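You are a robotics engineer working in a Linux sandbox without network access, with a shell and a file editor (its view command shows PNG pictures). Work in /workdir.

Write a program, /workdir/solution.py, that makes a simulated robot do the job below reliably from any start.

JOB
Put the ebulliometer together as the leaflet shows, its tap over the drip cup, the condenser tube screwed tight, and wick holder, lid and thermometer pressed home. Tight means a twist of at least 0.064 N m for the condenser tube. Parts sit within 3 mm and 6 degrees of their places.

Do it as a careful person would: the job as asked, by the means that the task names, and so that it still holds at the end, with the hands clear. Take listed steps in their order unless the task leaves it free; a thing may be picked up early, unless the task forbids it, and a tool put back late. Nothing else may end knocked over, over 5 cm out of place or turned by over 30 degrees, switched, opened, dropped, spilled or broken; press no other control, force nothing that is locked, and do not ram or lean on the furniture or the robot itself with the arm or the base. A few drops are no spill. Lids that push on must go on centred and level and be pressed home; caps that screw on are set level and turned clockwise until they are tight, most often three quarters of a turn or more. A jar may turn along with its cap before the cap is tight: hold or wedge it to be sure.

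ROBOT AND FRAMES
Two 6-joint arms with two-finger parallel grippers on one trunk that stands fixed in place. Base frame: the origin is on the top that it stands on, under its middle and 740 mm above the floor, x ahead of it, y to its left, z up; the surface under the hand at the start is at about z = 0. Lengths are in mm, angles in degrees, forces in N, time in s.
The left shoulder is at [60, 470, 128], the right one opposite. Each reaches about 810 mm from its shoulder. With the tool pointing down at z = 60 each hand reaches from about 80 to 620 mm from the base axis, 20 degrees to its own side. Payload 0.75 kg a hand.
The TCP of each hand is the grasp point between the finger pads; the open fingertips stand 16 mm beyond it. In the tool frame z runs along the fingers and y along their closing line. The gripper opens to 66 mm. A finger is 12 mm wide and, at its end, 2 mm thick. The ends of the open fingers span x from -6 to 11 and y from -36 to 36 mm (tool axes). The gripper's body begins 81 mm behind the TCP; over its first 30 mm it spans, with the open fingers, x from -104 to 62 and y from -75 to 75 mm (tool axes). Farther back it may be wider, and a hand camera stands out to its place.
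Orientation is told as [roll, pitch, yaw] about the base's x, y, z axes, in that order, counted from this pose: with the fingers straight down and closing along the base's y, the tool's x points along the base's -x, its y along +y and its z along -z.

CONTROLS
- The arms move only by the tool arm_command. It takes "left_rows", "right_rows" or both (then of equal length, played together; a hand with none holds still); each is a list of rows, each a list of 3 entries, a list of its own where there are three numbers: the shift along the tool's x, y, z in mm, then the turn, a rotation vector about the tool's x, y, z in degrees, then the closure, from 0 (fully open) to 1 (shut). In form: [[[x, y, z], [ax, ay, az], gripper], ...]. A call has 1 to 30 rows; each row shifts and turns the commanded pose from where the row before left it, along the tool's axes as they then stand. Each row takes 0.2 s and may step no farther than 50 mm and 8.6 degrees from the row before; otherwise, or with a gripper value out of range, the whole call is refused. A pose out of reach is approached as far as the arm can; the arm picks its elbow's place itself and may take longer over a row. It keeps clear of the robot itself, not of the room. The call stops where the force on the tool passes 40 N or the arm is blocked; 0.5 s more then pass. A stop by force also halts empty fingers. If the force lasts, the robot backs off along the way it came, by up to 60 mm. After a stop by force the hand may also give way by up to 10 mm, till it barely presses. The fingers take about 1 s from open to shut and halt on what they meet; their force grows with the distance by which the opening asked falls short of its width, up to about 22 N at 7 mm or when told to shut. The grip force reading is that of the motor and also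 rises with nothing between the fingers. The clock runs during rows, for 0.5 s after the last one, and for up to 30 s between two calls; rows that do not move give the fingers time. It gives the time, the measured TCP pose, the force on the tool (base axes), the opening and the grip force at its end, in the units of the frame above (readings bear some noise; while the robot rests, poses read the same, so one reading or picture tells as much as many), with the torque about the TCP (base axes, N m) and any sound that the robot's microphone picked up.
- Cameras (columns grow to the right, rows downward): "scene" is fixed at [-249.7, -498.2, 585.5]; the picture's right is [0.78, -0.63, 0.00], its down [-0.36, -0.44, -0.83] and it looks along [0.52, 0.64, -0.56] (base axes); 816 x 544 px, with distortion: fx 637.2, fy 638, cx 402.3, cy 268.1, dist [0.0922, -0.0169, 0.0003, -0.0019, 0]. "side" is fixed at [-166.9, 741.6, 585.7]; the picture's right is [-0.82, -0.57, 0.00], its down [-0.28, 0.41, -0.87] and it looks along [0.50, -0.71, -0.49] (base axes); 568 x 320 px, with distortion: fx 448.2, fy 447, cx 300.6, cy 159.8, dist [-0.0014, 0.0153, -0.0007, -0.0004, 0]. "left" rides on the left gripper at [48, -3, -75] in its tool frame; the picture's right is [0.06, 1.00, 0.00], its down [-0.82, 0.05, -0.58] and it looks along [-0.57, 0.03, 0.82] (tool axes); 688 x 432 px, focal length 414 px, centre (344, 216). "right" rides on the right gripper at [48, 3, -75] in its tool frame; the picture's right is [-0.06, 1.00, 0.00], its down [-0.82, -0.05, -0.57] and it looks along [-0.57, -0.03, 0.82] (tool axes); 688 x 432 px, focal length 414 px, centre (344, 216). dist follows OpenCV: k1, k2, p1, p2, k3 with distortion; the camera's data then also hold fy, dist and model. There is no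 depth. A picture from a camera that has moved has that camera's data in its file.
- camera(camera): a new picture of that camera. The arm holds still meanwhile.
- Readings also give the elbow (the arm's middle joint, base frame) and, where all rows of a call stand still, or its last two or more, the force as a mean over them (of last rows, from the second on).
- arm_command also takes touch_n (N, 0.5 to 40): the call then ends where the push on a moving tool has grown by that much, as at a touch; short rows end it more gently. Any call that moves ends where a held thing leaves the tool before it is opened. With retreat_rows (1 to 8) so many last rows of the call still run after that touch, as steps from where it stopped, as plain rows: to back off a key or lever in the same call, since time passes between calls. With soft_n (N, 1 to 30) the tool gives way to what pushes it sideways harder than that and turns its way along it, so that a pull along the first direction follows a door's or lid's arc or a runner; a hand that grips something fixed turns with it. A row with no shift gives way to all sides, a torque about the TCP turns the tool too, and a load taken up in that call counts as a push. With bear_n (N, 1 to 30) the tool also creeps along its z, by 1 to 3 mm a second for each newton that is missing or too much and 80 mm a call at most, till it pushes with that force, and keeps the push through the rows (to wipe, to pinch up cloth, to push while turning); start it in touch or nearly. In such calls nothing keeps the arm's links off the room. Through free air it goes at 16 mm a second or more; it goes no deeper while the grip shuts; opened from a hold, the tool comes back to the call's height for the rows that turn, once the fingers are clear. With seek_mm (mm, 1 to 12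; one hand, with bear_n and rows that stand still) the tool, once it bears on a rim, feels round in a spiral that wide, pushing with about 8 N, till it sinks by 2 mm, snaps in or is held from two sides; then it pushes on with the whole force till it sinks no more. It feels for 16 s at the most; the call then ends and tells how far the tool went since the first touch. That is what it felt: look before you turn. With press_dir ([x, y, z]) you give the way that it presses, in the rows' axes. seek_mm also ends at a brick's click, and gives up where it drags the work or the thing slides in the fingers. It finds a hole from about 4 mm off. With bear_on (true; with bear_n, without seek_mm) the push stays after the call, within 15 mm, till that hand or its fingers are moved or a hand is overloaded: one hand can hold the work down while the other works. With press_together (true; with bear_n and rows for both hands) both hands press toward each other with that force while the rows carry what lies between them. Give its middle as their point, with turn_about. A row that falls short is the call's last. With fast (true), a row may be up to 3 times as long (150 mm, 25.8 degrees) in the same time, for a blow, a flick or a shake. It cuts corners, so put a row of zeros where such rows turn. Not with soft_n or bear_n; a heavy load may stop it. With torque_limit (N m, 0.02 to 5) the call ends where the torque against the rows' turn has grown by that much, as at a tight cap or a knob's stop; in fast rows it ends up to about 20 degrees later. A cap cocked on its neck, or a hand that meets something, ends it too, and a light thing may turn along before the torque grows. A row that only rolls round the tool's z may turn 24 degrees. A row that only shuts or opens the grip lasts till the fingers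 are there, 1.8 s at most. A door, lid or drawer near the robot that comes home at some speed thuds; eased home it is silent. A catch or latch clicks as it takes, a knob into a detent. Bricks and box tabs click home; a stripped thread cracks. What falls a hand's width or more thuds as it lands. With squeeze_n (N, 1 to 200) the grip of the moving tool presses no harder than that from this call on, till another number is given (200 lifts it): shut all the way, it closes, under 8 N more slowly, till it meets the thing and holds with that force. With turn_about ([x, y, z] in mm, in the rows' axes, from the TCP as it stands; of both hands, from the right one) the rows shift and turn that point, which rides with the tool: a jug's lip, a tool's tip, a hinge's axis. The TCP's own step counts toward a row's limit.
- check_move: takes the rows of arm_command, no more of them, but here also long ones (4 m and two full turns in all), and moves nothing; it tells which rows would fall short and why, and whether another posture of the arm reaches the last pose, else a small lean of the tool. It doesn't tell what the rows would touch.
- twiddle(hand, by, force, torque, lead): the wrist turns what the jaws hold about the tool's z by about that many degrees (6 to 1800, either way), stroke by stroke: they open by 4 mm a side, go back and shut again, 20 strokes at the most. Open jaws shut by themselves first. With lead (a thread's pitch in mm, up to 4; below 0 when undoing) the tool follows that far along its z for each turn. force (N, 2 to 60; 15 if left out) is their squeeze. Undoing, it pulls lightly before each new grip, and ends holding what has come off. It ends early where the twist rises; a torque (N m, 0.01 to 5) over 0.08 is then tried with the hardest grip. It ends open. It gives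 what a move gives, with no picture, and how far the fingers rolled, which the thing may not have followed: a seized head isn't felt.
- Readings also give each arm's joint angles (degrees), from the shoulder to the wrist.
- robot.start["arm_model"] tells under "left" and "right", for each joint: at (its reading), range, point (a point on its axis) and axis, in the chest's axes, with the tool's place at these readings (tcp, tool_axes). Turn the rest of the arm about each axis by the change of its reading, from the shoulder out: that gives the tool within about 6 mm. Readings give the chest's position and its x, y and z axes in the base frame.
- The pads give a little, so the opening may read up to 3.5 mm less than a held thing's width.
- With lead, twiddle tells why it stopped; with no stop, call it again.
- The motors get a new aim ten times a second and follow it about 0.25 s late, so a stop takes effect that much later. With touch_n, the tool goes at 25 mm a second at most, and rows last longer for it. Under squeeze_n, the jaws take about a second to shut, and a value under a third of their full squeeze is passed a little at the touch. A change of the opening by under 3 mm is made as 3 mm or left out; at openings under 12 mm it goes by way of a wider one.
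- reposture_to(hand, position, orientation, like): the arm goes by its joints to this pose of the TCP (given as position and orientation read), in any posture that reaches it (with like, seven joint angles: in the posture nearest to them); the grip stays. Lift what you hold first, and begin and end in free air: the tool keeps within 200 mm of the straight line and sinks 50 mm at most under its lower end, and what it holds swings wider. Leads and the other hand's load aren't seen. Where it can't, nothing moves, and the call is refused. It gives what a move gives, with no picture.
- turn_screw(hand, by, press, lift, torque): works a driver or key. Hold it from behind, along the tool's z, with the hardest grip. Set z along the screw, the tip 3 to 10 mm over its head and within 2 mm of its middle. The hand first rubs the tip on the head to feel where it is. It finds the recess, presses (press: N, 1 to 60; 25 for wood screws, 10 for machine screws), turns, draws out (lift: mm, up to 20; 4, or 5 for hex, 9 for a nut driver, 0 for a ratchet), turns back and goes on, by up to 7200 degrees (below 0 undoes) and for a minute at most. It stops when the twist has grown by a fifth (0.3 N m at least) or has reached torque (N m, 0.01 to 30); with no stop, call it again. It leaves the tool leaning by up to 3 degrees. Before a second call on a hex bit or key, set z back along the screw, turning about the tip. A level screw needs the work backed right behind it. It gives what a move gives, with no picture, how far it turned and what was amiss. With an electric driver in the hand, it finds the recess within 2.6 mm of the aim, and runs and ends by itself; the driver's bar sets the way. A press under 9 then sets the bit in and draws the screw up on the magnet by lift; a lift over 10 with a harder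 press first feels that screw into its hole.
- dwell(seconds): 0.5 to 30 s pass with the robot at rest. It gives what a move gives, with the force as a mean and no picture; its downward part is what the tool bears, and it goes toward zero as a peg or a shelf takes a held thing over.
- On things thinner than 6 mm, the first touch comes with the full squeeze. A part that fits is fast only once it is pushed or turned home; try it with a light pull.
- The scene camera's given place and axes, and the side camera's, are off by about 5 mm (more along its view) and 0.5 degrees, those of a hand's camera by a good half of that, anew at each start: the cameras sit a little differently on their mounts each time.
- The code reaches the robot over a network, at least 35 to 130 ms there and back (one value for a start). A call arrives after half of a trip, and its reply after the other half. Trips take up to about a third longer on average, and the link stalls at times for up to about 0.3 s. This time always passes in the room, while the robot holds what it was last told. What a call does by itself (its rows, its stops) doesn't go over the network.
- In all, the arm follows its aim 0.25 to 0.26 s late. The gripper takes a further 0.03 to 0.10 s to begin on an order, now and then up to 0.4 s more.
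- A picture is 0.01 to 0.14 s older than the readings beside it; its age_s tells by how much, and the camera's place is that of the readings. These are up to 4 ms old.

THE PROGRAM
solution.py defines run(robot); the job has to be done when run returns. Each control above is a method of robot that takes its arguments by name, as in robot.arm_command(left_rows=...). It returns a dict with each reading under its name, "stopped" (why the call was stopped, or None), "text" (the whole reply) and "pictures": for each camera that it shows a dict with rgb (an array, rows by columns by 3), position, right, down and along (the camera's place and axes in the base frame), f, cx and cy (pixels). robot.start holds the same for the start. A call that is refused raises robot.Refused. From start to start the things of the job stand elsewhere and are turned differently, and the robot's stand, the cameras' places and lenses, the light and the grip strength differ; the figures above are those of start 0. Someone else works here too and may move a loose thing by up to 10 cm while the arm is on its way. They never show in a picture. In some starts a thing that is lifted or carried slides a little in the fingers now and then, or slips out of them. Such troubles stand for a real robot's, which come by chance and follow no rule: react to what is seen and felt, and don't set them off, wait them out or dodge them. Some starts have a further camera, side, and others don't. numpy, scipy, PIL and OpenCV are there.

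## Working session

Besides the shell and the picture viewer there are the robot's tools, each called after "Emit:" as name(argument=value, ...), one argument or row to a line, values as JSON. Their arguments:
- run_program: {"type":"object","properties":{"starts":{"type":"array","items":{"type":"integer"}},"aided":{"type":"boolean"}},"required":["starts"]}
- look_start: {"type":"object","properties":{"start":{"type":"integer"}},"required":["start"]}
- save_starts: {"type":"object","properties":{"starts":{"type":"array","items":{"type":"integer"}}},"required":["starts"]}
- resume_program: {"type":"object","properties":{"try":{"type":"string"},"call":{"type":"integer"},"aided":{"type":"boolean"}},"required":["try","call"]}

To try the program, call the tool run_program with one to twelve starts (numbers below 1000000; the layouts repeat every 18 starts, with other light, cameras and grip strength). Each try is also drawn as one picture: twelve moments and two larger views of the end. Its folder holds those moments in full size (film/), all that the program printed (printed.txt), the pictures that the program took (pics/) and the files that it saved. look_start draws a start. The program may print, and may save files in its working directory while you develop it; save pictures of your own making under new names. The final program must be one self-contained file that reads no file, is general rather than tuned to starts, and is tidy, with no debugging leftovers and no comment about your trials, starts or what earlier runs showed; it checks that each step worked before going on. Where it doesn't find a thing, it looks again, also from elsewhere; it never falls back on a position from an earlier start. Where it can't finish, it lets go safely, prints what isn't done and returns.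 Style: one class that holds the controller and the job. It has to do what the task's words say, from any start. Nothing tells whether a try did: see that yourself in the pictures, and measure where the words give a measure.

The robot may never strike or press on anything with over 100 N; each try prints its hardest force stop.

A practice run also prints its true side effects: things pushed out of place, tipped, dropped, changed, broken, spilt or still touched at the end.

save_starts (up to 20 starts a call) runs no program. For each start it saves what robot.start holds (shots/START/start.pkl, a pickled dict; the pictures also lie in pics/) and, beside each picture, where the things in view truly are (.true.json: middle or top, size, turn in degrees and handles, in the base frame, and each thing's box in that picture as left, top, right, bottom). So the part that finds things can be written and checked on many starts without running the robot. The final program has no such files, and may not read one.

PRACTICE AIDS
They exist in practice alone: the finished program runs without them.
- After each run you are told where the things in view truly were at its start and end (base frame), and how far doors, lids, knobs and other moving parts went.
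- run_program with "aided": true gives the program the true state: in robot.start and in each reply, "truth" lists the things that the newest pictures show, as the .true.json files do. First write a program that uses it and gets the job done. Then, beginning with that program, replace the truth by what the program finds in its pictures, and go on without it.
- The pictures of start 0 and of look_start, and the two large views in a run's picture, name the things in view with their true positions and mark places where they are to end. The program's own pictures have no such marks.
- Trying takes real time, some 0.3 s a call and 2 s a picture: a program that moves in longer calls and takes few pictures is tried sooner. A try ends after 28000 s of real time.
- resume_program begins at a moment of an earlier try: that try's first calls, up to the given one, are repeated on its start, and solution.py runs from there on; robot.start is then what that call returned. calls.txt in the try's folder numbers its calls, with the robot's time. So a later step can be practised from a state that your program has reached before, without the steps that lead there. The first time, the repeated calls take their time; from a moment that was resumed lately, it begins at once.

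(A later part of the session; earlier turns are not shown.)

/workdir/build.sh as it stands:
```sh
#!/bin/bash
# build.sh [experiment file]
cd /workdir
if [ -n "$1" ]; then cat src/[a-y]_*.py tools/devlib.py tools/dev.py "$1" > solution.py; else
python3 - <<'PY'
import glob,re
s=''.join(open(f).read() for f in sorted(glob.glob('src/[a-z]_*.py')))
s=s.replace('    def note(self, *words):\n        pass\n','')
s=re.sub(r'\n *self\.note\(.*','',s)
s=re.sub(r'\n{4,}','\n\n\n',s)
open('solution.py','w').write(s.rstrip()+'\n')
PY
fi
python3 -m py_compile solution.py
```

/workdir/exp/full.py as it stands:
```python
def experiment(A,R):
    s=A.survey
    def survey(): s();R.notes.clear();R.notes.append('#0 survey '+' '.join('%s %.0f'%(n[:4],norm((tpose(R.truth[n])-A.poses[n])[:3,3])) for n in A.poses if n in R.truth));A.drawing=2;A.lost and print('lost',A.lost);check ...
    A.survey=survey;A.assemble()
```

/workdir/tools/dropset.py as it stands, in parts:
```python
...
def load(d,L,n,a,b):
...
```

View /workdir/view/a.png

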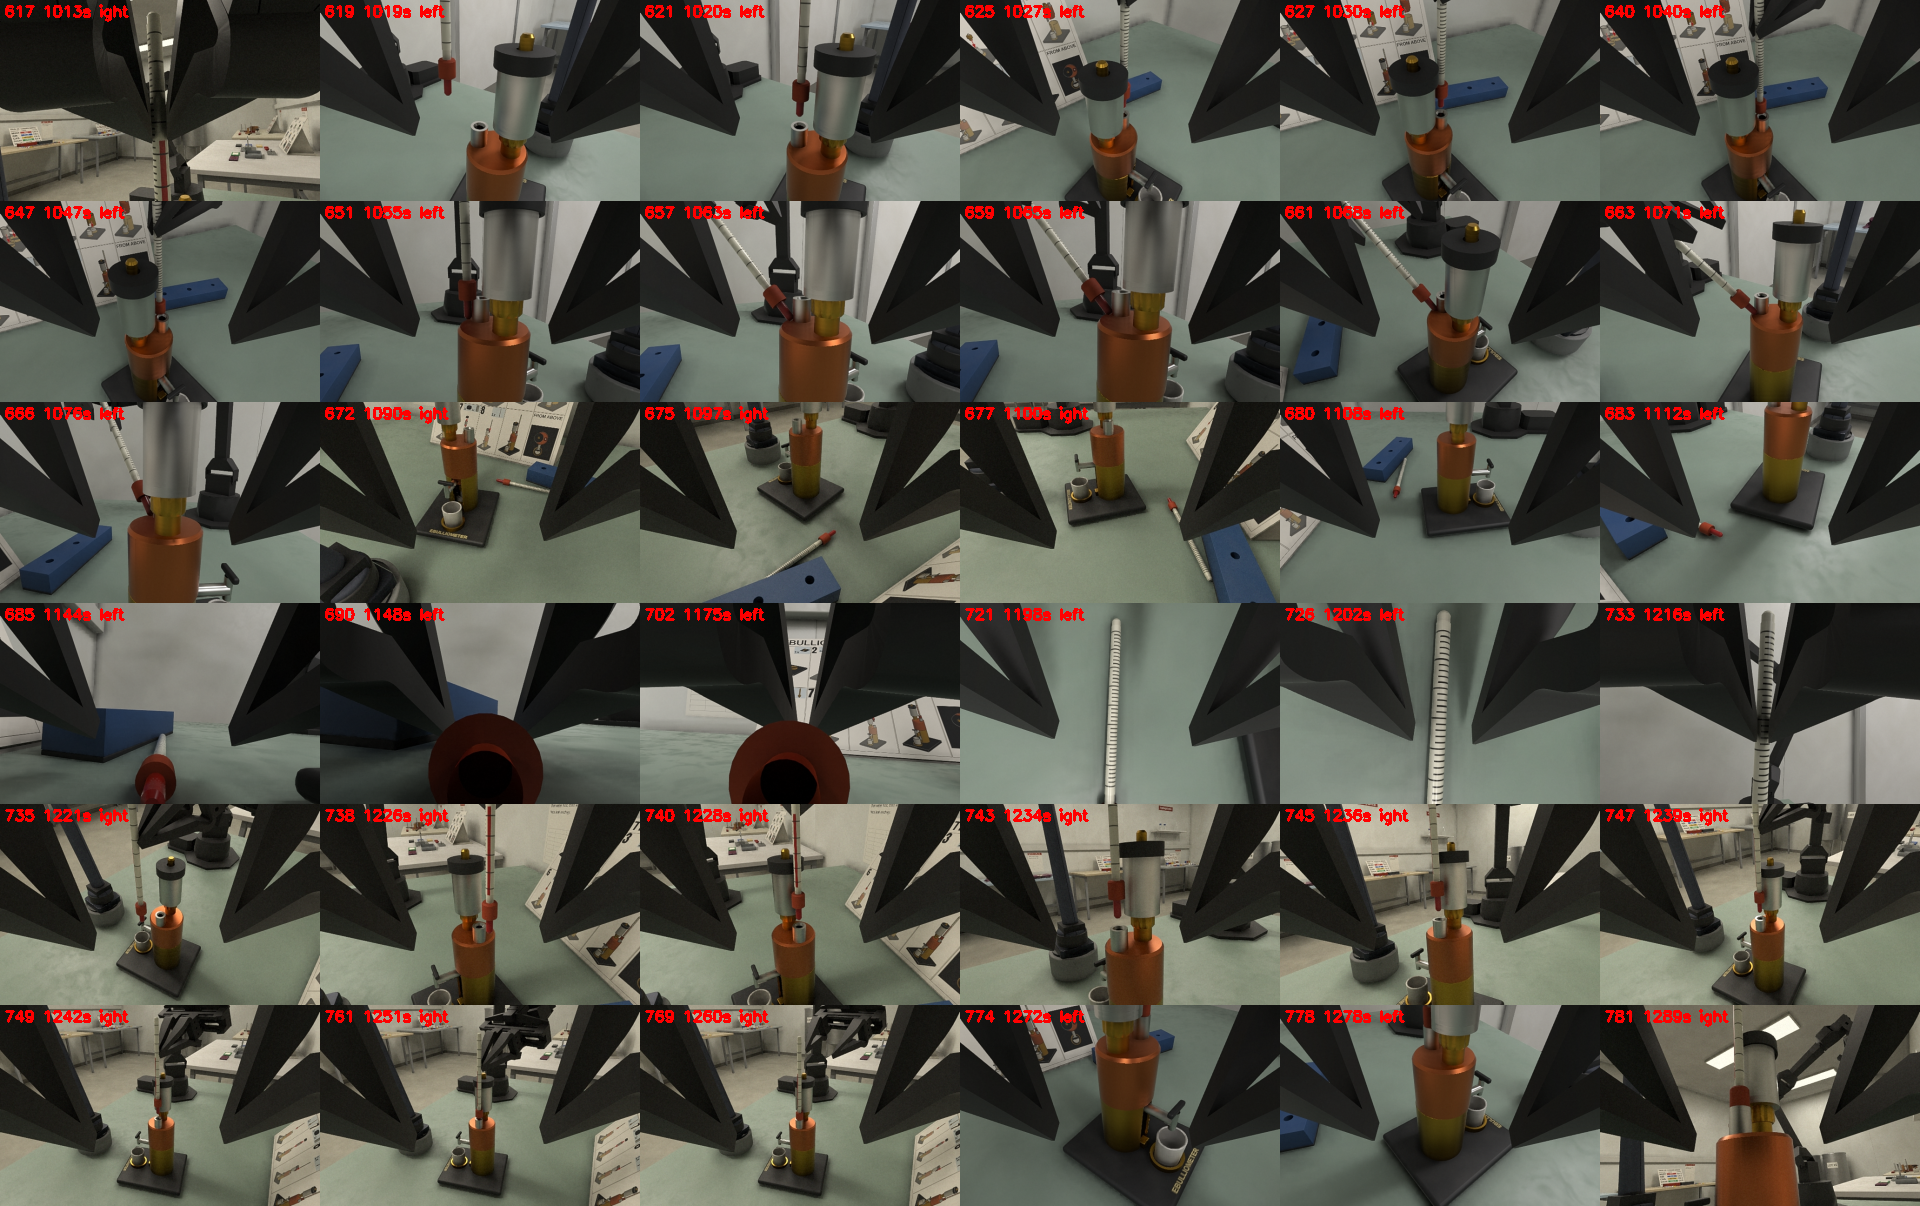

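```bash
cd /workdir && ./build.sh exp/full.py; sed -n 612,660p runs/047_start388/calls.txt | awk '{printf "%s:%s:%s ", $1,$2,substr($4,1,3)}'; python3 - <<'E'
import glob,cv2,numpy as np,json
d='runs/047_start388'
L=[l.split() for l in open(d+'/calls.txt') if l[0].isdigit()]
cams=[(int(l[0]),float(l[1])) for l in L if 'camera' in l]
P=[p for p in sorted(glob.glob(d+'/pics/*.png'),key=lambda p:int(p.split('/')[-1].split('_')[0])) if not p.split('/')[-1].startswith('000')]
ims=[]
for (c,t),p in zip(cams,P):
    if c in(619,621,625,627,640,647,651):
        j=json.load(open(p[:-3]+'json'));print(c,j['position'],j['along'])
        im=cv2.imread(p)[::-1,::-1][60:340,270:420];im=cv2.resize(im,None,fx=1.8,fy=1.8,interpolation=cv2.INTER_CUBIC);cv2.putText(im,'%d'%c,(4,16),0,0.5,(0,0,255),2);ims.append(im)
cv2.imwrite('view/a.png',np.hstack(ims))
E
```

```text
612:1002.0:cam 613:1003.4:arm 614:1005.4:arm 615:1006.5:arm 616:1012.6:arm 617:1012.7:cam 618:1018.7:arm 619:1018.7:cam 620:1020.4:arm 621:1020.5:cam 622:1022.4:arm 623:1026.2:arm 624:1027.3:arm 625:1027.4:cam 626:1029.5:arm 627:1029.6:cam 628:1030.6:arm 629:1031.3:arm 630:1032.1:arm 631:1032.8:arm 632:1034.0:arm 633:1034.8:arm 634:1035.5:arm 635:1036.2:arm 636:1037.0:arm 637:1037.8:arm 638:1038.5:arm 639:1039.7:arm 640:1039.7:cam 641:1041.3:arm 642:1042.5:arm 643:1043.6:arm 644:1044.8:arm 645:1045.9:arm 646:1047.1:arm 647:1047.1:cam 648:1049.3:arm 649:1053.5:arm 650:1054.6:arm 651:1054.7:cam 652:1056.1:arm 653:1057.2:arm 654:1058.6:arm 655:1060.5:arm 656:1062.7:arm 657:1062.7:cam 658:1065.0:arm 659:1065.1:cam 660:1068.3:arm 619 [356.2, 51.6, 277.1] [-0.7198, -0.5051, -0.4763]
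621 [356.2, 51.5, 276.9] [-0.7199, -0.5052, -0.4761]
625 [104.3, 82.2, 338.6] [0.5697, -0.5298, -0.6282]
627 [81.5, 43.4, 337.9] [0.6712, -0.3714, -0.6415]
640 [81.5, 42.5, 338.0] [0.6718, -0.3712, -0.641]
647 [81.5, 42.2, 337.8] [0.672, -0.3709, -0.641]
651 [302.7, 120.5, 205.4] [-0.418, -0.8763, -0.2395]
```

View /workdir/view/a.png

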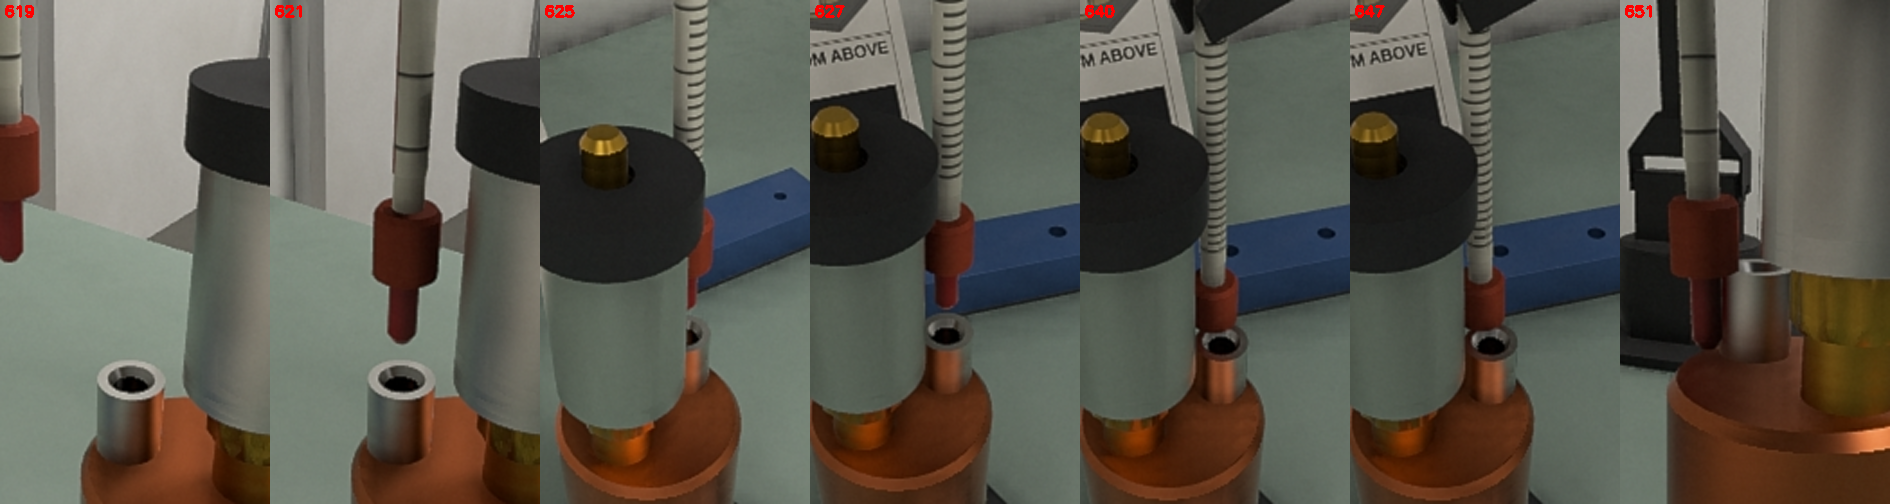

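Emit:
run_program(
  starts=[388],
  aided=true,
)

```text
start 388: the program ran to its end; ended at 845 s after 560 calls; force stops 0; side effects: none; picture: runs/048_start388/film.png
truly, at the start (base frame, mm): ebulliometer foot middle [209.0, -12.0, 13.0], turned -78.0 degrees; spirit lamp middle [139.0, -154.0, 17.0], turned -45.0 degrees; slotted chimney middle [206.0, 252.0, 38.0], turned -92.0 degrees; copper boiler middle [361.0, 270.0, 47.0], turned 107.0 degrees; cooling jacket middle [296.0, -211.0, 31.0], turned -161.0 degrees; drip cup middle [397.0, 169.0, 19.0], turned -96.0 degrees; wick holder middle [405.0, -125.0, 38.0], turned -101.0 degrees; condenser tube middle [393.0, -189.0, 74.0], turned -101.0 degrees; jacket lid middle [346.0, -35.0, 7.0], turned -87.0 degrees; thermometer middle [381.0, -252.0, 105.0], turned -101.0 degrees; thermometer holder middle [393.0, -189.0, 17.0], turned -101.0 degrees; ebulliometer leaflet middle [565.0, 62.0, 133.0], turned -94.0 degrees
truly, at the end (base frame, mm): ebulliometer foot middle [209.0, -12.0, 13.0], turned -78.0 degrees; spirit lamp middle [229.0, -5.0, 32.0], turned -122.0 degrees; slotted chimney middle [229.0, -8.0, 53.0], turned -77.0 degrees; copper boiler middle [212.0, -11.0, 119.0], turned -77.0 degrees; cooling jacket middle [226.0, 6.0, 204.0], turned -55.0 degrees; drip cup middle [168.0, -22.0, 34.0], turned 158.0 degrees; condenser tube middle [226.0, 6.0, 199.0], turned 43.0 degrees; jacket lid middle [226.0, 6.0, 234.0], turned -49.0 degrees; thermometer middle [234.0, -26.0, 236.0], turned 43.0 degrees
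The ebulliometer is assembled.
```

```bash
cd /workdir && cp view/solution_046.py solution.py && wc -l src/*.py && cat src/f_skills.py
```

```text
  194 src/a_geometry.py
  227 src/b_shapes.py
  184 src/c_pictures.py
  389 src/d_estimate.py
  279 src/e_motion.py
  586 src/f_skills.py
    4 src/z_run.py
 1863 total

    # ------------------------------------------------------------ watching a part

    def seat(self, name):
        return self.where(STEPS[name].base) @ STEPS[name].seat

    def misfit(self, name):
        """The twist of a part from its seat; a round part has no turn."""
        offset = inv(self.seat(name)) @ self.where(name)
        yaw = 0 if SHAPES[name].round else np.arctan2(offset[1, 0], offset[0, 0])
        return np.r_[offset[:3, 3], -offset[1, 2], offset[0, 2], yaw]

    def misfit_slopes(self, name):
        base = STEPS[name].base
        return self.slopes(name) - adjoint(inv(self.where(name)) @ self.where(base)) @ self.slopes(base)

    def doubt(self, slopes):
        """The uncertainty of a twist as one length."""
        return np.sqrt(np.diag(slopes @ self.cov @ slopes.T) @ [1, 1, 0.4, 8 ** 2, 8 ** 2, 15 ** 2])

    def look_at(self, hand, name, used):
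        """Takes the picture that tells most about a part and its seat. It keeps off the places already
        used, and well off those from which the part did not show."""
        point = placed(self.seat(name), np.array([[0, 0, max(self.misfit(name)[2], 0) + 12]]))[0]
        options = [joints for joints in self.lookouts(hand, point, (14, 27, 42), (170, 220, 290, 380))
                   if all(norm(joints - other) > apart for other, apart in used)]
        before, slopes, doubts = self.belief(), self.misfit_slopes(name), []
        for joints in options:
            view = SimpleNamespace(**vars(self.open_view[hand]))
            view.joints = {hand: joints, OTHER[hand]: self.joints(OTHER[hand])}
            view.gaps = self.gaps()
            self.drift(view.joints)
            self.foresee(view, STEPS[name].base)
            self.foresee(view, name)
            doubts.append(self.doubt(slopes) * (1 + 0.03 * norm(joints - self.joints(hand))))
            self.restore(before)
        for index in np.argsort(doubts)[:4]:
            if self.route(hand, options[index]):
                self.travel(hand, options[index])
                fit = self.look(hand)[name]
                used.append((options[index], 0.35 if fit and fit.support > GOOD_SUPPORT else 0.7))
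                return

    def inspect(self, hand, name, enough, least=1):
        """Looks at a part from the side till its offset from its seat is known; tells if it is."""
        used = []
        for count in range(4):
            if count >= least and self.doubt(self.misfit_slopes(name)) < enough:
                return True
            self.look_at(hand, name, used)
        return self.doubt(self.misfit_slopes(name)) < enough + 0.5

    # ------------------------------------------------------------ planning a grip

    def effort(self, hand, tools, gap, ignore=()):
        """A price for tool poses that grows near obstacles and the joints' limits."""
        joints = self.joints_for(hand, tools)
        margin = np.degrees(joint_margin(joints))
        prices = np.full(margin.shape, np.inf)
        reached = margin > 1.5
        if reached.any():
            balls = arm_balls(self.frames(hand, joints[reached]), gap)
            room = self.room(hand, balls, ignore, PARKED)
            crowding = (np.exp(-room.clip(0) / (1 + 0.3 * balls[..., 3])) * balls[..., 3] / 4).sum(-1)
            outside = (distance_to_balls(KEEP_OUT, balls[..., :3]) - balls[..., 3])[:, len(UPPER_BALLS):].min(-1)
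            crowding += 8 * np.exp(-outside / 6)
            prices[reached] = np.where(room.min(-1) > -1, crowding + 6 * np.exp(-margin[reached] / 9), np.inf)
        return prices

    def access(self, hand, tools, gap, ignore=()):
        """The price of reaching each tool pose, and the shift of the tool from which it is best reached."""
        prices = np.array([sum(self.effort(hand, tools @ pose(share * way), gap, ignore) for share in (0.5, 1)) / 2
                           for way in WAYS_IN])
        for failed in self.failed:
            offsets = inv(failed) @ tools
            prices += 8 * ((norm(offsets[..., :3, 3], axis=-1) < 20) & (offsets[..., 2, 2] > 0.8))
        return self.effort(hand, tools, gap, ignore) + prices.min(0), WAYS_IN[prices.argmin(0)]

    def plan(self, name, start, goal, arrival, any_turn):
        """The hand and grip that take a part best from one pose to another, and its turn there."""
        gap, best = open_gap(name), SimpleNamespace(price=np.inf)
        leans = LEANS if is_upright(start) else HEADINGS
        shares = (1, 0.65) if name in SLENDER and not is_upright(start) else [1]  # of the usual height of the grip
        leans, shares = (grid.reshape(-1, 1) for grid in np.meshgrid(leans, shares))
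        holds = grips(shares * STEPS[name].tips, leans, HEADINGS)
        fingertips = np.array([(x, y * gap / 2, 16) for x in (-2, 8) for y in (-1, 1)])
        lowest = placed(start @ holds, fingertips)[..., 2].min(-1)
        holds = inv(start) @ shift(z=(1.5 - lowest).clip(0, 6)) @ start @ holds
        for hand in SIDE:
            taking, ways = self.access(hand, start @ holds, gap)
            taking += self.effort(hand, shift(z=LIFT) @ start @ holds, gap, [name])
            taking += 0.8 * leans ** 2 + 3 * (shares < 1)
            leaving = self.access(hand, goal @ holds, gap, [name])[0]
            leaving += self.effort(hand, goal @ arrival @ holds, gap, [name])
            elbow = np.degrees(self.joints_for(hand, goal @ holds)[..., 2])
            leaving += np.nan_to_num(55 - elbow).clip(0) / 2  # a stretched arm sets things down jerkily
            if name == "chimney":
                taking[:, abs(np.cos(HEADINGS)) > 0.8] = np.inf  # a finger would be on the slot
            for turn in range(len(HEADINGS) if any_turn else 1):
                prices = taking + np.roll(leaving, -turn, 1)
                index = np.unravel_index(prices.argmin(), prices.shape)
                if prices[index] < best.price:
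                    best = SimpleNamespace(price=prices[index], hand=hand, grip=holds[index], way=ways[index], gap=gap,
                                           turn=spin(2, HEADINGS[turn] - HEADINGS[0]))
        return best

    def plan_fitting(self, name, start):
        return self.plan(name, start, self.seat(name), STEPS[name].arrival, SHAPES[name].round)

    def plan_stopover(self, name):
        """A free place on the table by way of which a part gets to its seat, with the grip that takes it there."""
        spots = np.array([(x, y, 8) for x in range(140, 420, 30) for y in range(-210, 211, 30)], float)
        apart = np.min([distance_to_shape(SHAPES[other], placed(inv(self.where(other)), spots))
                        for other in self.poses if other != name], 0)
        merit = np.minimum(apart, 110) - 0.15 * norm(spots[:, :2] - (230, 0), axis=1)
        best = (np.inf, None, None)
        rests = [spin(2, yaw) for yaw in ([0] if SHAPES[name].round else HEADINGS[::4]) if name not in RACKED]
        if not is_upright(self.where(name)):
            centred = pose(-turned(TOPPLED[name][0], SHAPES[name].centre) * [1, 1, 0]) @ TOPPLED[name][0]
            rests += list(spin(2, HEADINGS[::4]) @ centred)
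        for index in np.argsort(-merit)[:12:4]:
            for rest in rests:
                spot = shift(*spots[index, :2]) @ rest
                plan = self.plan(name, self.where(name), spot, shift(z=LIFT), SHAPES[name].round)
                if plan.price < best[0]:
                    kept, self.poses[name] = self.poses[name], spot
                    price = plan.price + self.plan_fitting(name, spot).price
                    self.poses[name] = kept
                    best = min(best, (price, spot, plan), key=lambda option: option[0])
            if best[0] < 25:
                break
        return best

    # ------------------------------------------------------------ taking and leaving

    def reach(self, name, plan):
        """Brings the open fingers round a thing, looking at it on the way."""
        hand = plan.hand
        self.park(OTHER[hand])
        self.travel(hand, self.joints_for(hand, self.where(name) @ plan.grip @ pose(plan.way)))
        self.unsettle([name], spread(1.5, 0.2))
        self.confirm(name, plan)
        self.closure[hand] = 1 - plan.gap / OPEN
        for share in (0.6, 0.35, 0.15):
            tool = self.where(name) @ plan.grip @ pose(share * plan.way)
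            self.step_to(hand, self.joints_for(hand, tool), pace=15, rest=0)
        self.settle(hand, self.where(name) @ plan.grip, PAD[:3, 3], 1.5, 1.5, 3)
        self.confirm(name, plan)
        tool = self.where(name) @ plan.grip
        self.settle(hand, tool, PAD[:3, 3], 1.1, 1.1, 4)
        if norm(((self.tool(hand) - tool) @ PAD)[:3, 3]) > 5:
            self.reject(name, plan, f"the {hand} hand does not get to the {name}")

    def reject(self, name, plan, reason):
        """Gives up a grip, so that the next attempt prefers another one."""
        self.failed.append(self.where(name) @ plan.grip)
        raise RuntimeError(reason)

    def confirm(self, name, plan):
        fit = self.look(plan.hand)[name]
        if not fit or fit.support < GOOD_SUPPORT:
            self.lost |= {name, "rack"} if name in RACKED and name not in self.origin else {name}
            self.reject(name, plan, f"the {name} does not show where it was")

    def holds(self, name):
        return abs(self.gap(self.holder[name]) - STEPS[name].width + 1.2) < 4

    def check_grip(self, name):
        if not self.holds(name):
            raise RuntimeError(f"the fingers do not hold the {name}")

    def clasp(self, name, plan):
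        self.hand_over(name, plan.hand)
        self.set_gap(plan.hand, 0, squeeze_n=STEPS[name].squeeze)
        self.poses[name] = shift(y=-(self.poses[name] @ plan.grip @ PAD)[1, 3]) @ self.poses[name]
        self.loosen(name, 0.5)
        if not self.holds(name):
            self.reject(name, plan, f"the fingers have missed the {name}")

    def take(self, name, plan):
        self.note("plan", name, plan)
        self.reach(name, plan)
        self.origin[name], self.grip = self.where(name), plan.grip
        self.clasp(name, plan)
        self.glide(plan.hand, shift(z=LIFT) @ self.tool(plan.hand), pace=8)
        self.check_grip(name)

    def loosen(self, name, slide):
        """Allows for a slide of a held thing along the pads."""
        doubt = np.diag(np.r_[1, 0.4, 1, radians([0.6, 1.5, 0.6])] * slide) ** 2
        self.unsettle([name], doubt, inv(self.poses[name]) @ PAD)

    def carry(self, name, frame):
        """Brings a held thing to a pose and sees how it then sits in the fingers."""
        hand = self.holder[name]
        self.travel(hand, self.joints_for(hand, self.tool_for(name, frame)))
        self.check_grip(name)
        self.loosen(name, 2.5)
        self.look(hand)

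    def release(self, name):
        """Takes the strain out of the arm, sets the thing down again if that has raised it, and lets go."""
        hand = self.holder[name]
        resting_tool = self.tool(hand)
        self.bear(name, [2, 0])
        if (self.tool(hand) - resting_tool)[2, 3] > 3:
            self.glide(hand, shift(z=1) @ resting_tool, pace=4)
        self.hand_over(name, None)
        self.set_gap(hand, open_gap(name))
        self.back_off(hand)
        self.unsettle([name], spread(1.2, 1.5, 1.5, 0 if SHAPES[name].round else 2))

    def back_off(self, hand):
        """Draws the loose fingers away, by the way that has most room, and opens them."""
        paths = [self.tool(hand) @ pose([way / 2, way]) for way in WAYS_OUT]
        paths = [path for path in paths if joint_margin(self.joints_for(hand, path[-1])) > -0.05]
        if paths:
            self.glide(hand, min(paths, key=lambda path: self.effort(hand, path, self.gap(hand)).sum())[-1], pace=10)
        self.set_gap(hand, OPEN)

    def put_down(self, name, frame):
        self.carry(name, shift(z=LIFT) @ frame)
        self.glide(self.holder[name], self.tool_for(name, shift(z=25) @ frame))
        self.feed(name, frame, 20 if name in RACKED and is_upright(frame) else 4)
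        self.release(name)

    def put_back(self, name):
        """Sets a held part down where it was taken. Where the hand cannot make up for its slide in the
        fingers, it is left to right itself."""
        hand, frame = self.holder[name], self.origin[name]
        self.park(OTHER[hand])
        if self.effort(hand, self.tool_for(name, frame)[None], self.gap(hand), [name])[0] == np.inf:
            frame = frame @ self.grip @ self.poses[name]
            self.lost.add(name)
        self.put_down(name, frame)

    # ------------------------------------------------------------ fitting

    def tool_for(self, name, frame):
        """The tool pose at which a held thing has this pose."""
        return frame @ inv(self.poses[name])

    def feed(self, name, seat, entry):
        """Lowers a held part along the axis of a seat, in small steps, till it rests on something.
        Above the entry it is steered; below, the fit guides it."""
        hand, up = self.holder[name], seat[:3, 2] if is_upright(seat) else Z

        def rise():
            return up @ (self.where(name) - seat)[:3, 3]

        behind, height = 0.0, rise()
        while height > -6 and behind < 12:
            stride = 3.0 if height > entry - 5 else np.clip(height - 8, 3, 12)
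            aim = pose(-stride * up) @ (self.where(name) if height < entry - 4 else pose(height * up) @ seat)
            self.step_to(hand, self.joints_for(hand, self.tool_for(name, aim)), pace=15, rest=0)
            self.check_grip(name)
            sunk = height - rise()
            behind, height = max(behind + stride - sunk, 0), height - sunk
            self.note("feed", name, behind)
            if behind > 3.2 and sunk < 1 and height < entry + 3:
                self.bear(name, [8])
                sunk = height - rise()
                behind, height = 0.0, height - sunk
                if sunk < 1.5:
                    return

    def tool_slopes(self, hand):
        """How the tool shifts and turns, in the base's axes, with each joint."""
        tools = link_frames(hand, self.joints(hand) + np.vstack([np.zeros(6), 1e-5 * np.eye(6)]))[2]
        return np.c_[tools[1:, :3, 3] - tools[0, :3, 3], untwist(tools[1:] @ inv(tools[0]))[:, 3:]] / 1e-5

    def bear(self, name, forces):
        """Pushes a held part straight down with each force in turn, by straining the soft joints."""
        hand = self.holder[name]
        start = self.tool(hand)
        for force in forces:
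            tool, joints = self.tool(hand), self.joints(hand)
            wanted = force * np.r_[Z, np.cross((self.where(name) - tool)[:3, 3], Z)]
            felt = np.r_[self.reading[hand + "_contact_force"], 1000 * np.array(self.reading[hand + "_ft_torque"])]
            level = self.joints_for(hand, shift(z=tool[2, 3] - start[2, 3]) @ start)
            strain = self.tool_slopes(hand) @ (felt - wanted) / JOINT_STIFFNESS
            self.play(hand, np.linspace(joints, level + strain, 3), rest=1)
            self.lead[hand] = np.zeros(6)
            self.note("bear", name, force)

    def press(self, name, hardest):
        """Pushes harder and harder till the part snaps home. Where the hand sinks against a firm push
        without a snap, it is the fingers that slide along the part."""
        height = self.misfit(name)[2]
        for force in range(12, hardest + 1, 4):
            if self.misfit(name)[2] < -3 or self.snapped and force > STEPS[name].press:
                break
            self.bear(name, [force])
        if not self.snapped:
            firm = self.reading[self.holder[name] + "_contact_force"][2] > 10
            self.bear(name, [6])
            if firm:
                self.poses[name] = self.poses[name] @ shift(z=height - self.misfit(name)[2])
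            self.allow_jump(name)

    def keep_in_sight(self, name, enough, least):
        """Goes no further with a held part whose offset from its seat cannot be seen."""
        if not self.inspect(self.watcher, name, enough, least):
            fit = self.look(self.watcher)["foot"]
            if fit and fit.support < GOOD_SUPPORT:
                self.lost.add("foot")
            raise RuntimeError(f"the {name} or its seat does not show")

    def has_sunk(self, name, height):
        """Whether a held part has snapped in, or is seen to be down to this height over its seat."""
        if self.snapped:
            return True
        self.loosen(name, 1)
        self.look(self.watcher)
        sure = self.inspect(self.watcher, name, 2, least=0)
        self.note("fed", name)
        return sure and self.misfit(name)[2] < height

    def insert(self, name):
        """Lowers a held part into its seat while the other hand watches; tries anew where it sticks."""
        hand, rule, turn = self.holder[name], STEPS[name], self.turn
        self.carry(name, self.seat(name) @ rule.arrival @ turn)
        self.unsettle(self.built, spread(1.5, 0, 0, 0.7))
        self.keep_in_sight(name, 1.3, least=1)
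        self.note("arrived", name)
        for aside in NUDGES:
            self.glide(hand, self.tool_for(name, self.seat(name) @ shift(z=rule.entry + 11) @ turn), pace=10)
            self.loosen(name, 0.4)
            self.look(self.watcher)
            if not self.inspect(self.watcher, name, 0.58):
                self.keep_in_sight(name, 1, least=1)
            self.note("hover", name)
            self.snapped = False
            self.feed(name, self.seat(name) @ shift(*aside) @ turn, rule.entry)
            self.jostle(0.7)
            sunk = self.has_sunk(name, rule.entry - 2.5 if rule.press else rule.rest)
            if sunk and rule.press:
                self.press(name, 28)
                self.note("pressed", name)
                sunk = self.has_sunk(name, rule.rest)
            if sunk:
                return
            self.bear(name, [0])
            self.glide(hand, shift(z=rule.entry + 11 - self.misfit(name)[2]) @ self.tool(hand), pace=8)
            self.check_grip(name)
            self.loosen(name, 1.5)
            self.jostle()
        raise RuntimeError(f"the {name} does not go in")

    def is_seated(self, name, home=False):
        """Whether a part stands in its seat. Till it is pressed or screwed home, it may stand high."""
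        misfit, rule = self.misfit(name), STEPS[name]
        height, lean = (2, 5) if home else (rule.rest, 15 if rule.press else 5)
        return (norm(misfit[:2]) < 3.2 and -2 < misfit[2] < height
                and norm(misfit[3:5]) < radians(lean) and abs(misfit[5]) < radians(9))

    def check_seat(self, name, home):
        self.look(self.watcher)
        seen = self.snapped or self.inspect(self.watcher, name, 0.8, least=0) and self.is_seated(name, home)
        self.note("released", name)
        if not seen:
            self.lost.add(name)
            raise RuntimeError(f"the {name} does not show in its seat")

    def press_anew(self, name):
        """Takes a fresh grip on a part that stands in its seat without having snapped in, and presses harder."""
        self.check_seat(name, home=False)
        plan = self.plan_hold(name, all_grips(name), open_gap(name))
        self.note("plan", name, plan)
        self.watcher = OTHER[plan.hand]
        self.reach(name, plan)
        self.look_at(self.watcher, name, [])
        self.clasp(name, plan)
        upright = self.seat(name) @ twist(-self.misfit(name) * [1, 1, 0, 1, 1, 0]) @ inv(self.seat(name))
        self.glide(plan.hand, upright @ self.tool(plan.hand))
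        self.press(name, 36)
        self.note("pressed", name)
        self.release(name)

    def pick_up(self, name):
        """Takes a part with a grip that suits its seat too; where there is none, by way of a stopover."""
        plan = self.plan_fitting(name, self.where(name))
        if plan.price > 20:
            price, spot, first = self.plan_stopover(name)
            if price < plan.price:
                self.take(name, first)
                self.put_down(name, spot @ first.turn)
                plan = self.plan_fitting(name, self.where(name))
        if plan.price == np.inf:
            self.lost.add(name)
            raise RuntimeError(f"no hand can take the {name} to its seat")
        self.turn, self.watcher = plan.turn, OTHER[plan.hand]
        self.take(name, plan)

    def fit_part(self, name):
        """Puts a part in its seat, unless an earlier attempt has done so, and makes sure of it."""
        rule, self.subject = STEPS[name], name
        self.prepare()
        if not self.snapped and (name in self.holder or not self.is_seated(name)):
            if name not in self.holder:
                self.pick_up(name)
            self.insert(name)
            self.release(name)
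            self.jostle()
        if rule.press and not self.snapped:
            self.press_anew(name)
        if self.snapped:
            self.assume(name, self.seat(name), spread(0.4, 0.2, 0.5, 0), rule.base)
        self.check_seat(name, home=bool(rule.press))
        self.built.append(name)
        self.snapped = False

    # ------------------------------------------------------------ screwing

    def plan_hold(self, name, holds, gap):
        """The hand that best takes hold of a fitted part, and which of these grips it uses."""
        best = SimpleNamespace(price=np.inf)
        for hand in SIDE:
            prices, ways = self.access(hand, self.where(name) @ holds, gap)
            index = prices.argmin()
            if prices[index] < best.price:
                best = SimpleNamespace(price=prices[index], hand=hand, grip=holds[index], way=ways[index], gap=gap)
        if best.price == np.inf:
            raise RuntimeError(f"no hand reaches the {name}")
        return best

    def roll(self, hand, angle, rows, sink=0.0, **options):
        """Turns the wrist clockwise by so many degrees. Gives the twist that it then bears."""
        self.send(hand, [[[0, 0, sink / rows], [0, 0, angle / rows], self.closure[hand]]] * rows, **options)
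        return -np.dot(self.reading[hand + "_ft_torque"], self.tool(hand)[:3, 2])

    def wrist(self, hand):
        return SIDE[hand] * self.reading[hand + "_joint angles"][-1]

    def wind(self, hand, angle):
        """Turns the open fingers round the collar to this angle of the wrist."""
        self.set_gap(hand, COLLAR_GAP)
        self.roll(hand, angle - self.wrist(hand), int(abs(angle - self.wrist(hand)) / 23) + 1)

    def track_boiler(self, hand):
        """Sees where the turning has taken tube, boiler and chimney."""
        self.unsettle(self.stack("tube"), spread(0.3, 1, 0.7, 0))
        self.unsettle(self.stack("boiler"), spread(0.6, 0.1, 0.2, 4))
        self.unsettle(self.stack("chimney"), spread(0.6, 0.1, 0.2, 2))
        self.look(hand)

    def tighten(self, hand):
        """Turns the collar, stroke by stroke, till it bears the twist. Ends with the collar in the fingers."""
        idle = 0.04
        for _ in range(8):
            self.wind(hand, -135)
            self.track_boiler(OTHER[hand])
            collar = self.where("tube") @ COLLAR
            self.settle(hand, pose(collar[:3, 3], self.tool(hand)[:3, :3]), 12 * Z, 1.2, 1.5, 3)
            self.set_gap(hand, 0, squeeze_n=200)
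            twisting = self.roll(hand, 270, 30, 0.75 * PITCH, torque_limit=0.12)
            self.note("stroke", "tube", (twisting, self.wrist(hand)))
            if not self.reading["stopped"] and twisting < idle + 0.07:
                idle = (idle + twisting) / 2
                continue
            for _ in range(10):
                if twisting > idle + TIGHT:
                    return True
                twisting = self.roll(hand, 2.5, 1)
                self.note("snug", "tube", (twisting, self.wrist(hand)))
        return False

    def boiler_offset(self):
        """How far the boiler stands off the middle of the foot's ring, and its tap off the line to the cup."""
        offset = inv(self.where("foot")) @ self.where("boiler")
        return offset[:2, 3], np.arctan2(offset[1, 0], offset[0, 0])

    def align(self, hand, yaws):
        """With the boiler or its tube in the fingers, turns it to each yaw in turn till it is in line; lets go."""
        self.track_boiler(OTHER[hand])
        for name in self.stack("boiler"):
            self.hand_over(name, hand)
        for yaw in yaws:
            aside, turn = self.boiler_offset()
            self.note("back", "boiler", (*aside, np.degrees(turn)))
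            if yaw == 0 and abs(turn) < radians(1.5) and norm(aside) < 1.2:
                break
            centred = pose(-0.7 * self.where("foot")[:3, :2] @ aside) @ self.where("boiler")
            self.glide(hand, self.tool_for("boiler", centred @ spin(2, np.clip(yaw - turn, -0.35, 0.35))))
            self.track_boiler(OTHER[hand])
        for name in self.stack("boiler"):
            self.hand_over(name, None)
        self.set_gap(hand, min(OPEN, self.gap(hand) + 14))
        self.back_off(hand)
        self.track_boiler(OTHER[hand])

    def screw_tube(self):
        """Screws the tube tight, then turns back the boiler and, by way of its tap, the chimney."""
        self.subject = "tube"
        self.prepare()
        plan = self.plan_hold("tube", COLLAR @ pointing(HEADINGS, 0), COLLAR_GAP)
        self.note("plan", "tube", plan)
        self.reach("tube", plan)
        self.look_at(OTHER[plan.hand], "tube", [])
        tight = self.tighten(plan.hand)
        self.roll(plan.hand, -3, 1)
        self.align(plan.hand, [OVERTURN] * 2 + [0] * 3)
        self.inspect(OTHER[plan.hand], "tube", 0.8)
        self.note("screwed", "chimney", (*self.boiler_offset()[0], np.degrees(self.boiler_offset()[1])))
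        if not tight or not self.is_seated("tube", home=True):
            raise RuntimeError("the tube is not screwed home")

    def aim_tap(self):
        """Sees whether the boiler still stands centred, with its tap over the cup, and puts that right
        by its body if not."""
        self.subject = "boiler"
        self.prepare()
        plan = self.plan_hold("boiler", all_grips("boiler"), OPEN)
        watcher = OTHER[plan.hand]
        for share in (0.45, 0.6, 0.8):
            self.park(plan.hand)
            self.jostle()
            self.inspect(watcher, "boiler", 0.5, least=2)
            aside, turn = self.boiler_offset()
            self.note("tap", "boiler", (*aside, np.degrees(turn)))
            if norm(aside) < share * TOLERANCE and abs(turn) < share * TURN_TOLERANCE:
                return
            self.reach("boiler", plan)
            self.look_at(watcher, "boiler", [])
            self.set_gap(plan.hand, 0, squeeze_n=200)
            self.align(plan.hand, [0] * 7)
        raise RuntimeError("the boiler does not stand centred with its tap over the cup")

    # ------------------------------------------------------------ the whole job

    def free_hands(self):
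        """Opens the hands that hold no loose part, as after a mishap."""
        for name in list(self.holder):
            fitted = self.snapped or name in self.built
            if fitted or not self.holds(name):
                self.hand_over(name, None)
                if not fitted:
                    self.lost.add(name)
        for hand in SIDE:
            if hand not in self.holder.values() and self.gap(hand) < OPEN - 2:
                self.set_gap(hand, min(OPEN, self.gap(hand) + 15))
                self.back_off(hand)

    def prepare(self):
        """Makes a clean start for a step: sets down what is still held and finds what has gone astray."""
        for name, hand in list(self.holder.items()):
            if name in SLENDER:
                self.park(hand)
            else:
                self.put_back(name)
        for name in SEARCH_ORDER:
            if name in self.lost and name not in self.holder:
                self.relocate(name)

    def attempt(self, action, *arguments):
        for _ in range(7):
            try:
                self.free_hands()
                action(*arguments)
                return True
            except (RuntimeError, ValueError, self.robot.Refused) as trouble:
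                print(f"Trying again: {trouble}.")
                self.note("TROUBLE", "", trouble)
        return False

    def let_go(self):
        for name in list(self.holder):
            self.put_back(name)

    def assemble(self):
        to_do = [("finding the parts", self.survey)] + [(f"fitting the {name}", self.fit_part, name) for name in STEPS]
        to_do.insert(list(STEPS).index("jacket") + 1, ("screwing the tube tight", self.screw_tube))
        to_do.append(("setting the tap over the cup", self.aim_tap))
        while to_do and self.attempt(*to_do[0][1:]):
            to_do.pop(0)
            self.note("CHECKPOINT", "")
        self.attempt(self.let_go)
        for hand in SIDE:
            self.attempt(self.park, hand)
        if to_do:
            print(f"Not done: {', '.join(entry[0] for entry in to_do)}.")
        else:
            print("The ebulliometer is assembled.")

    def note(self, *words):
        pass
```

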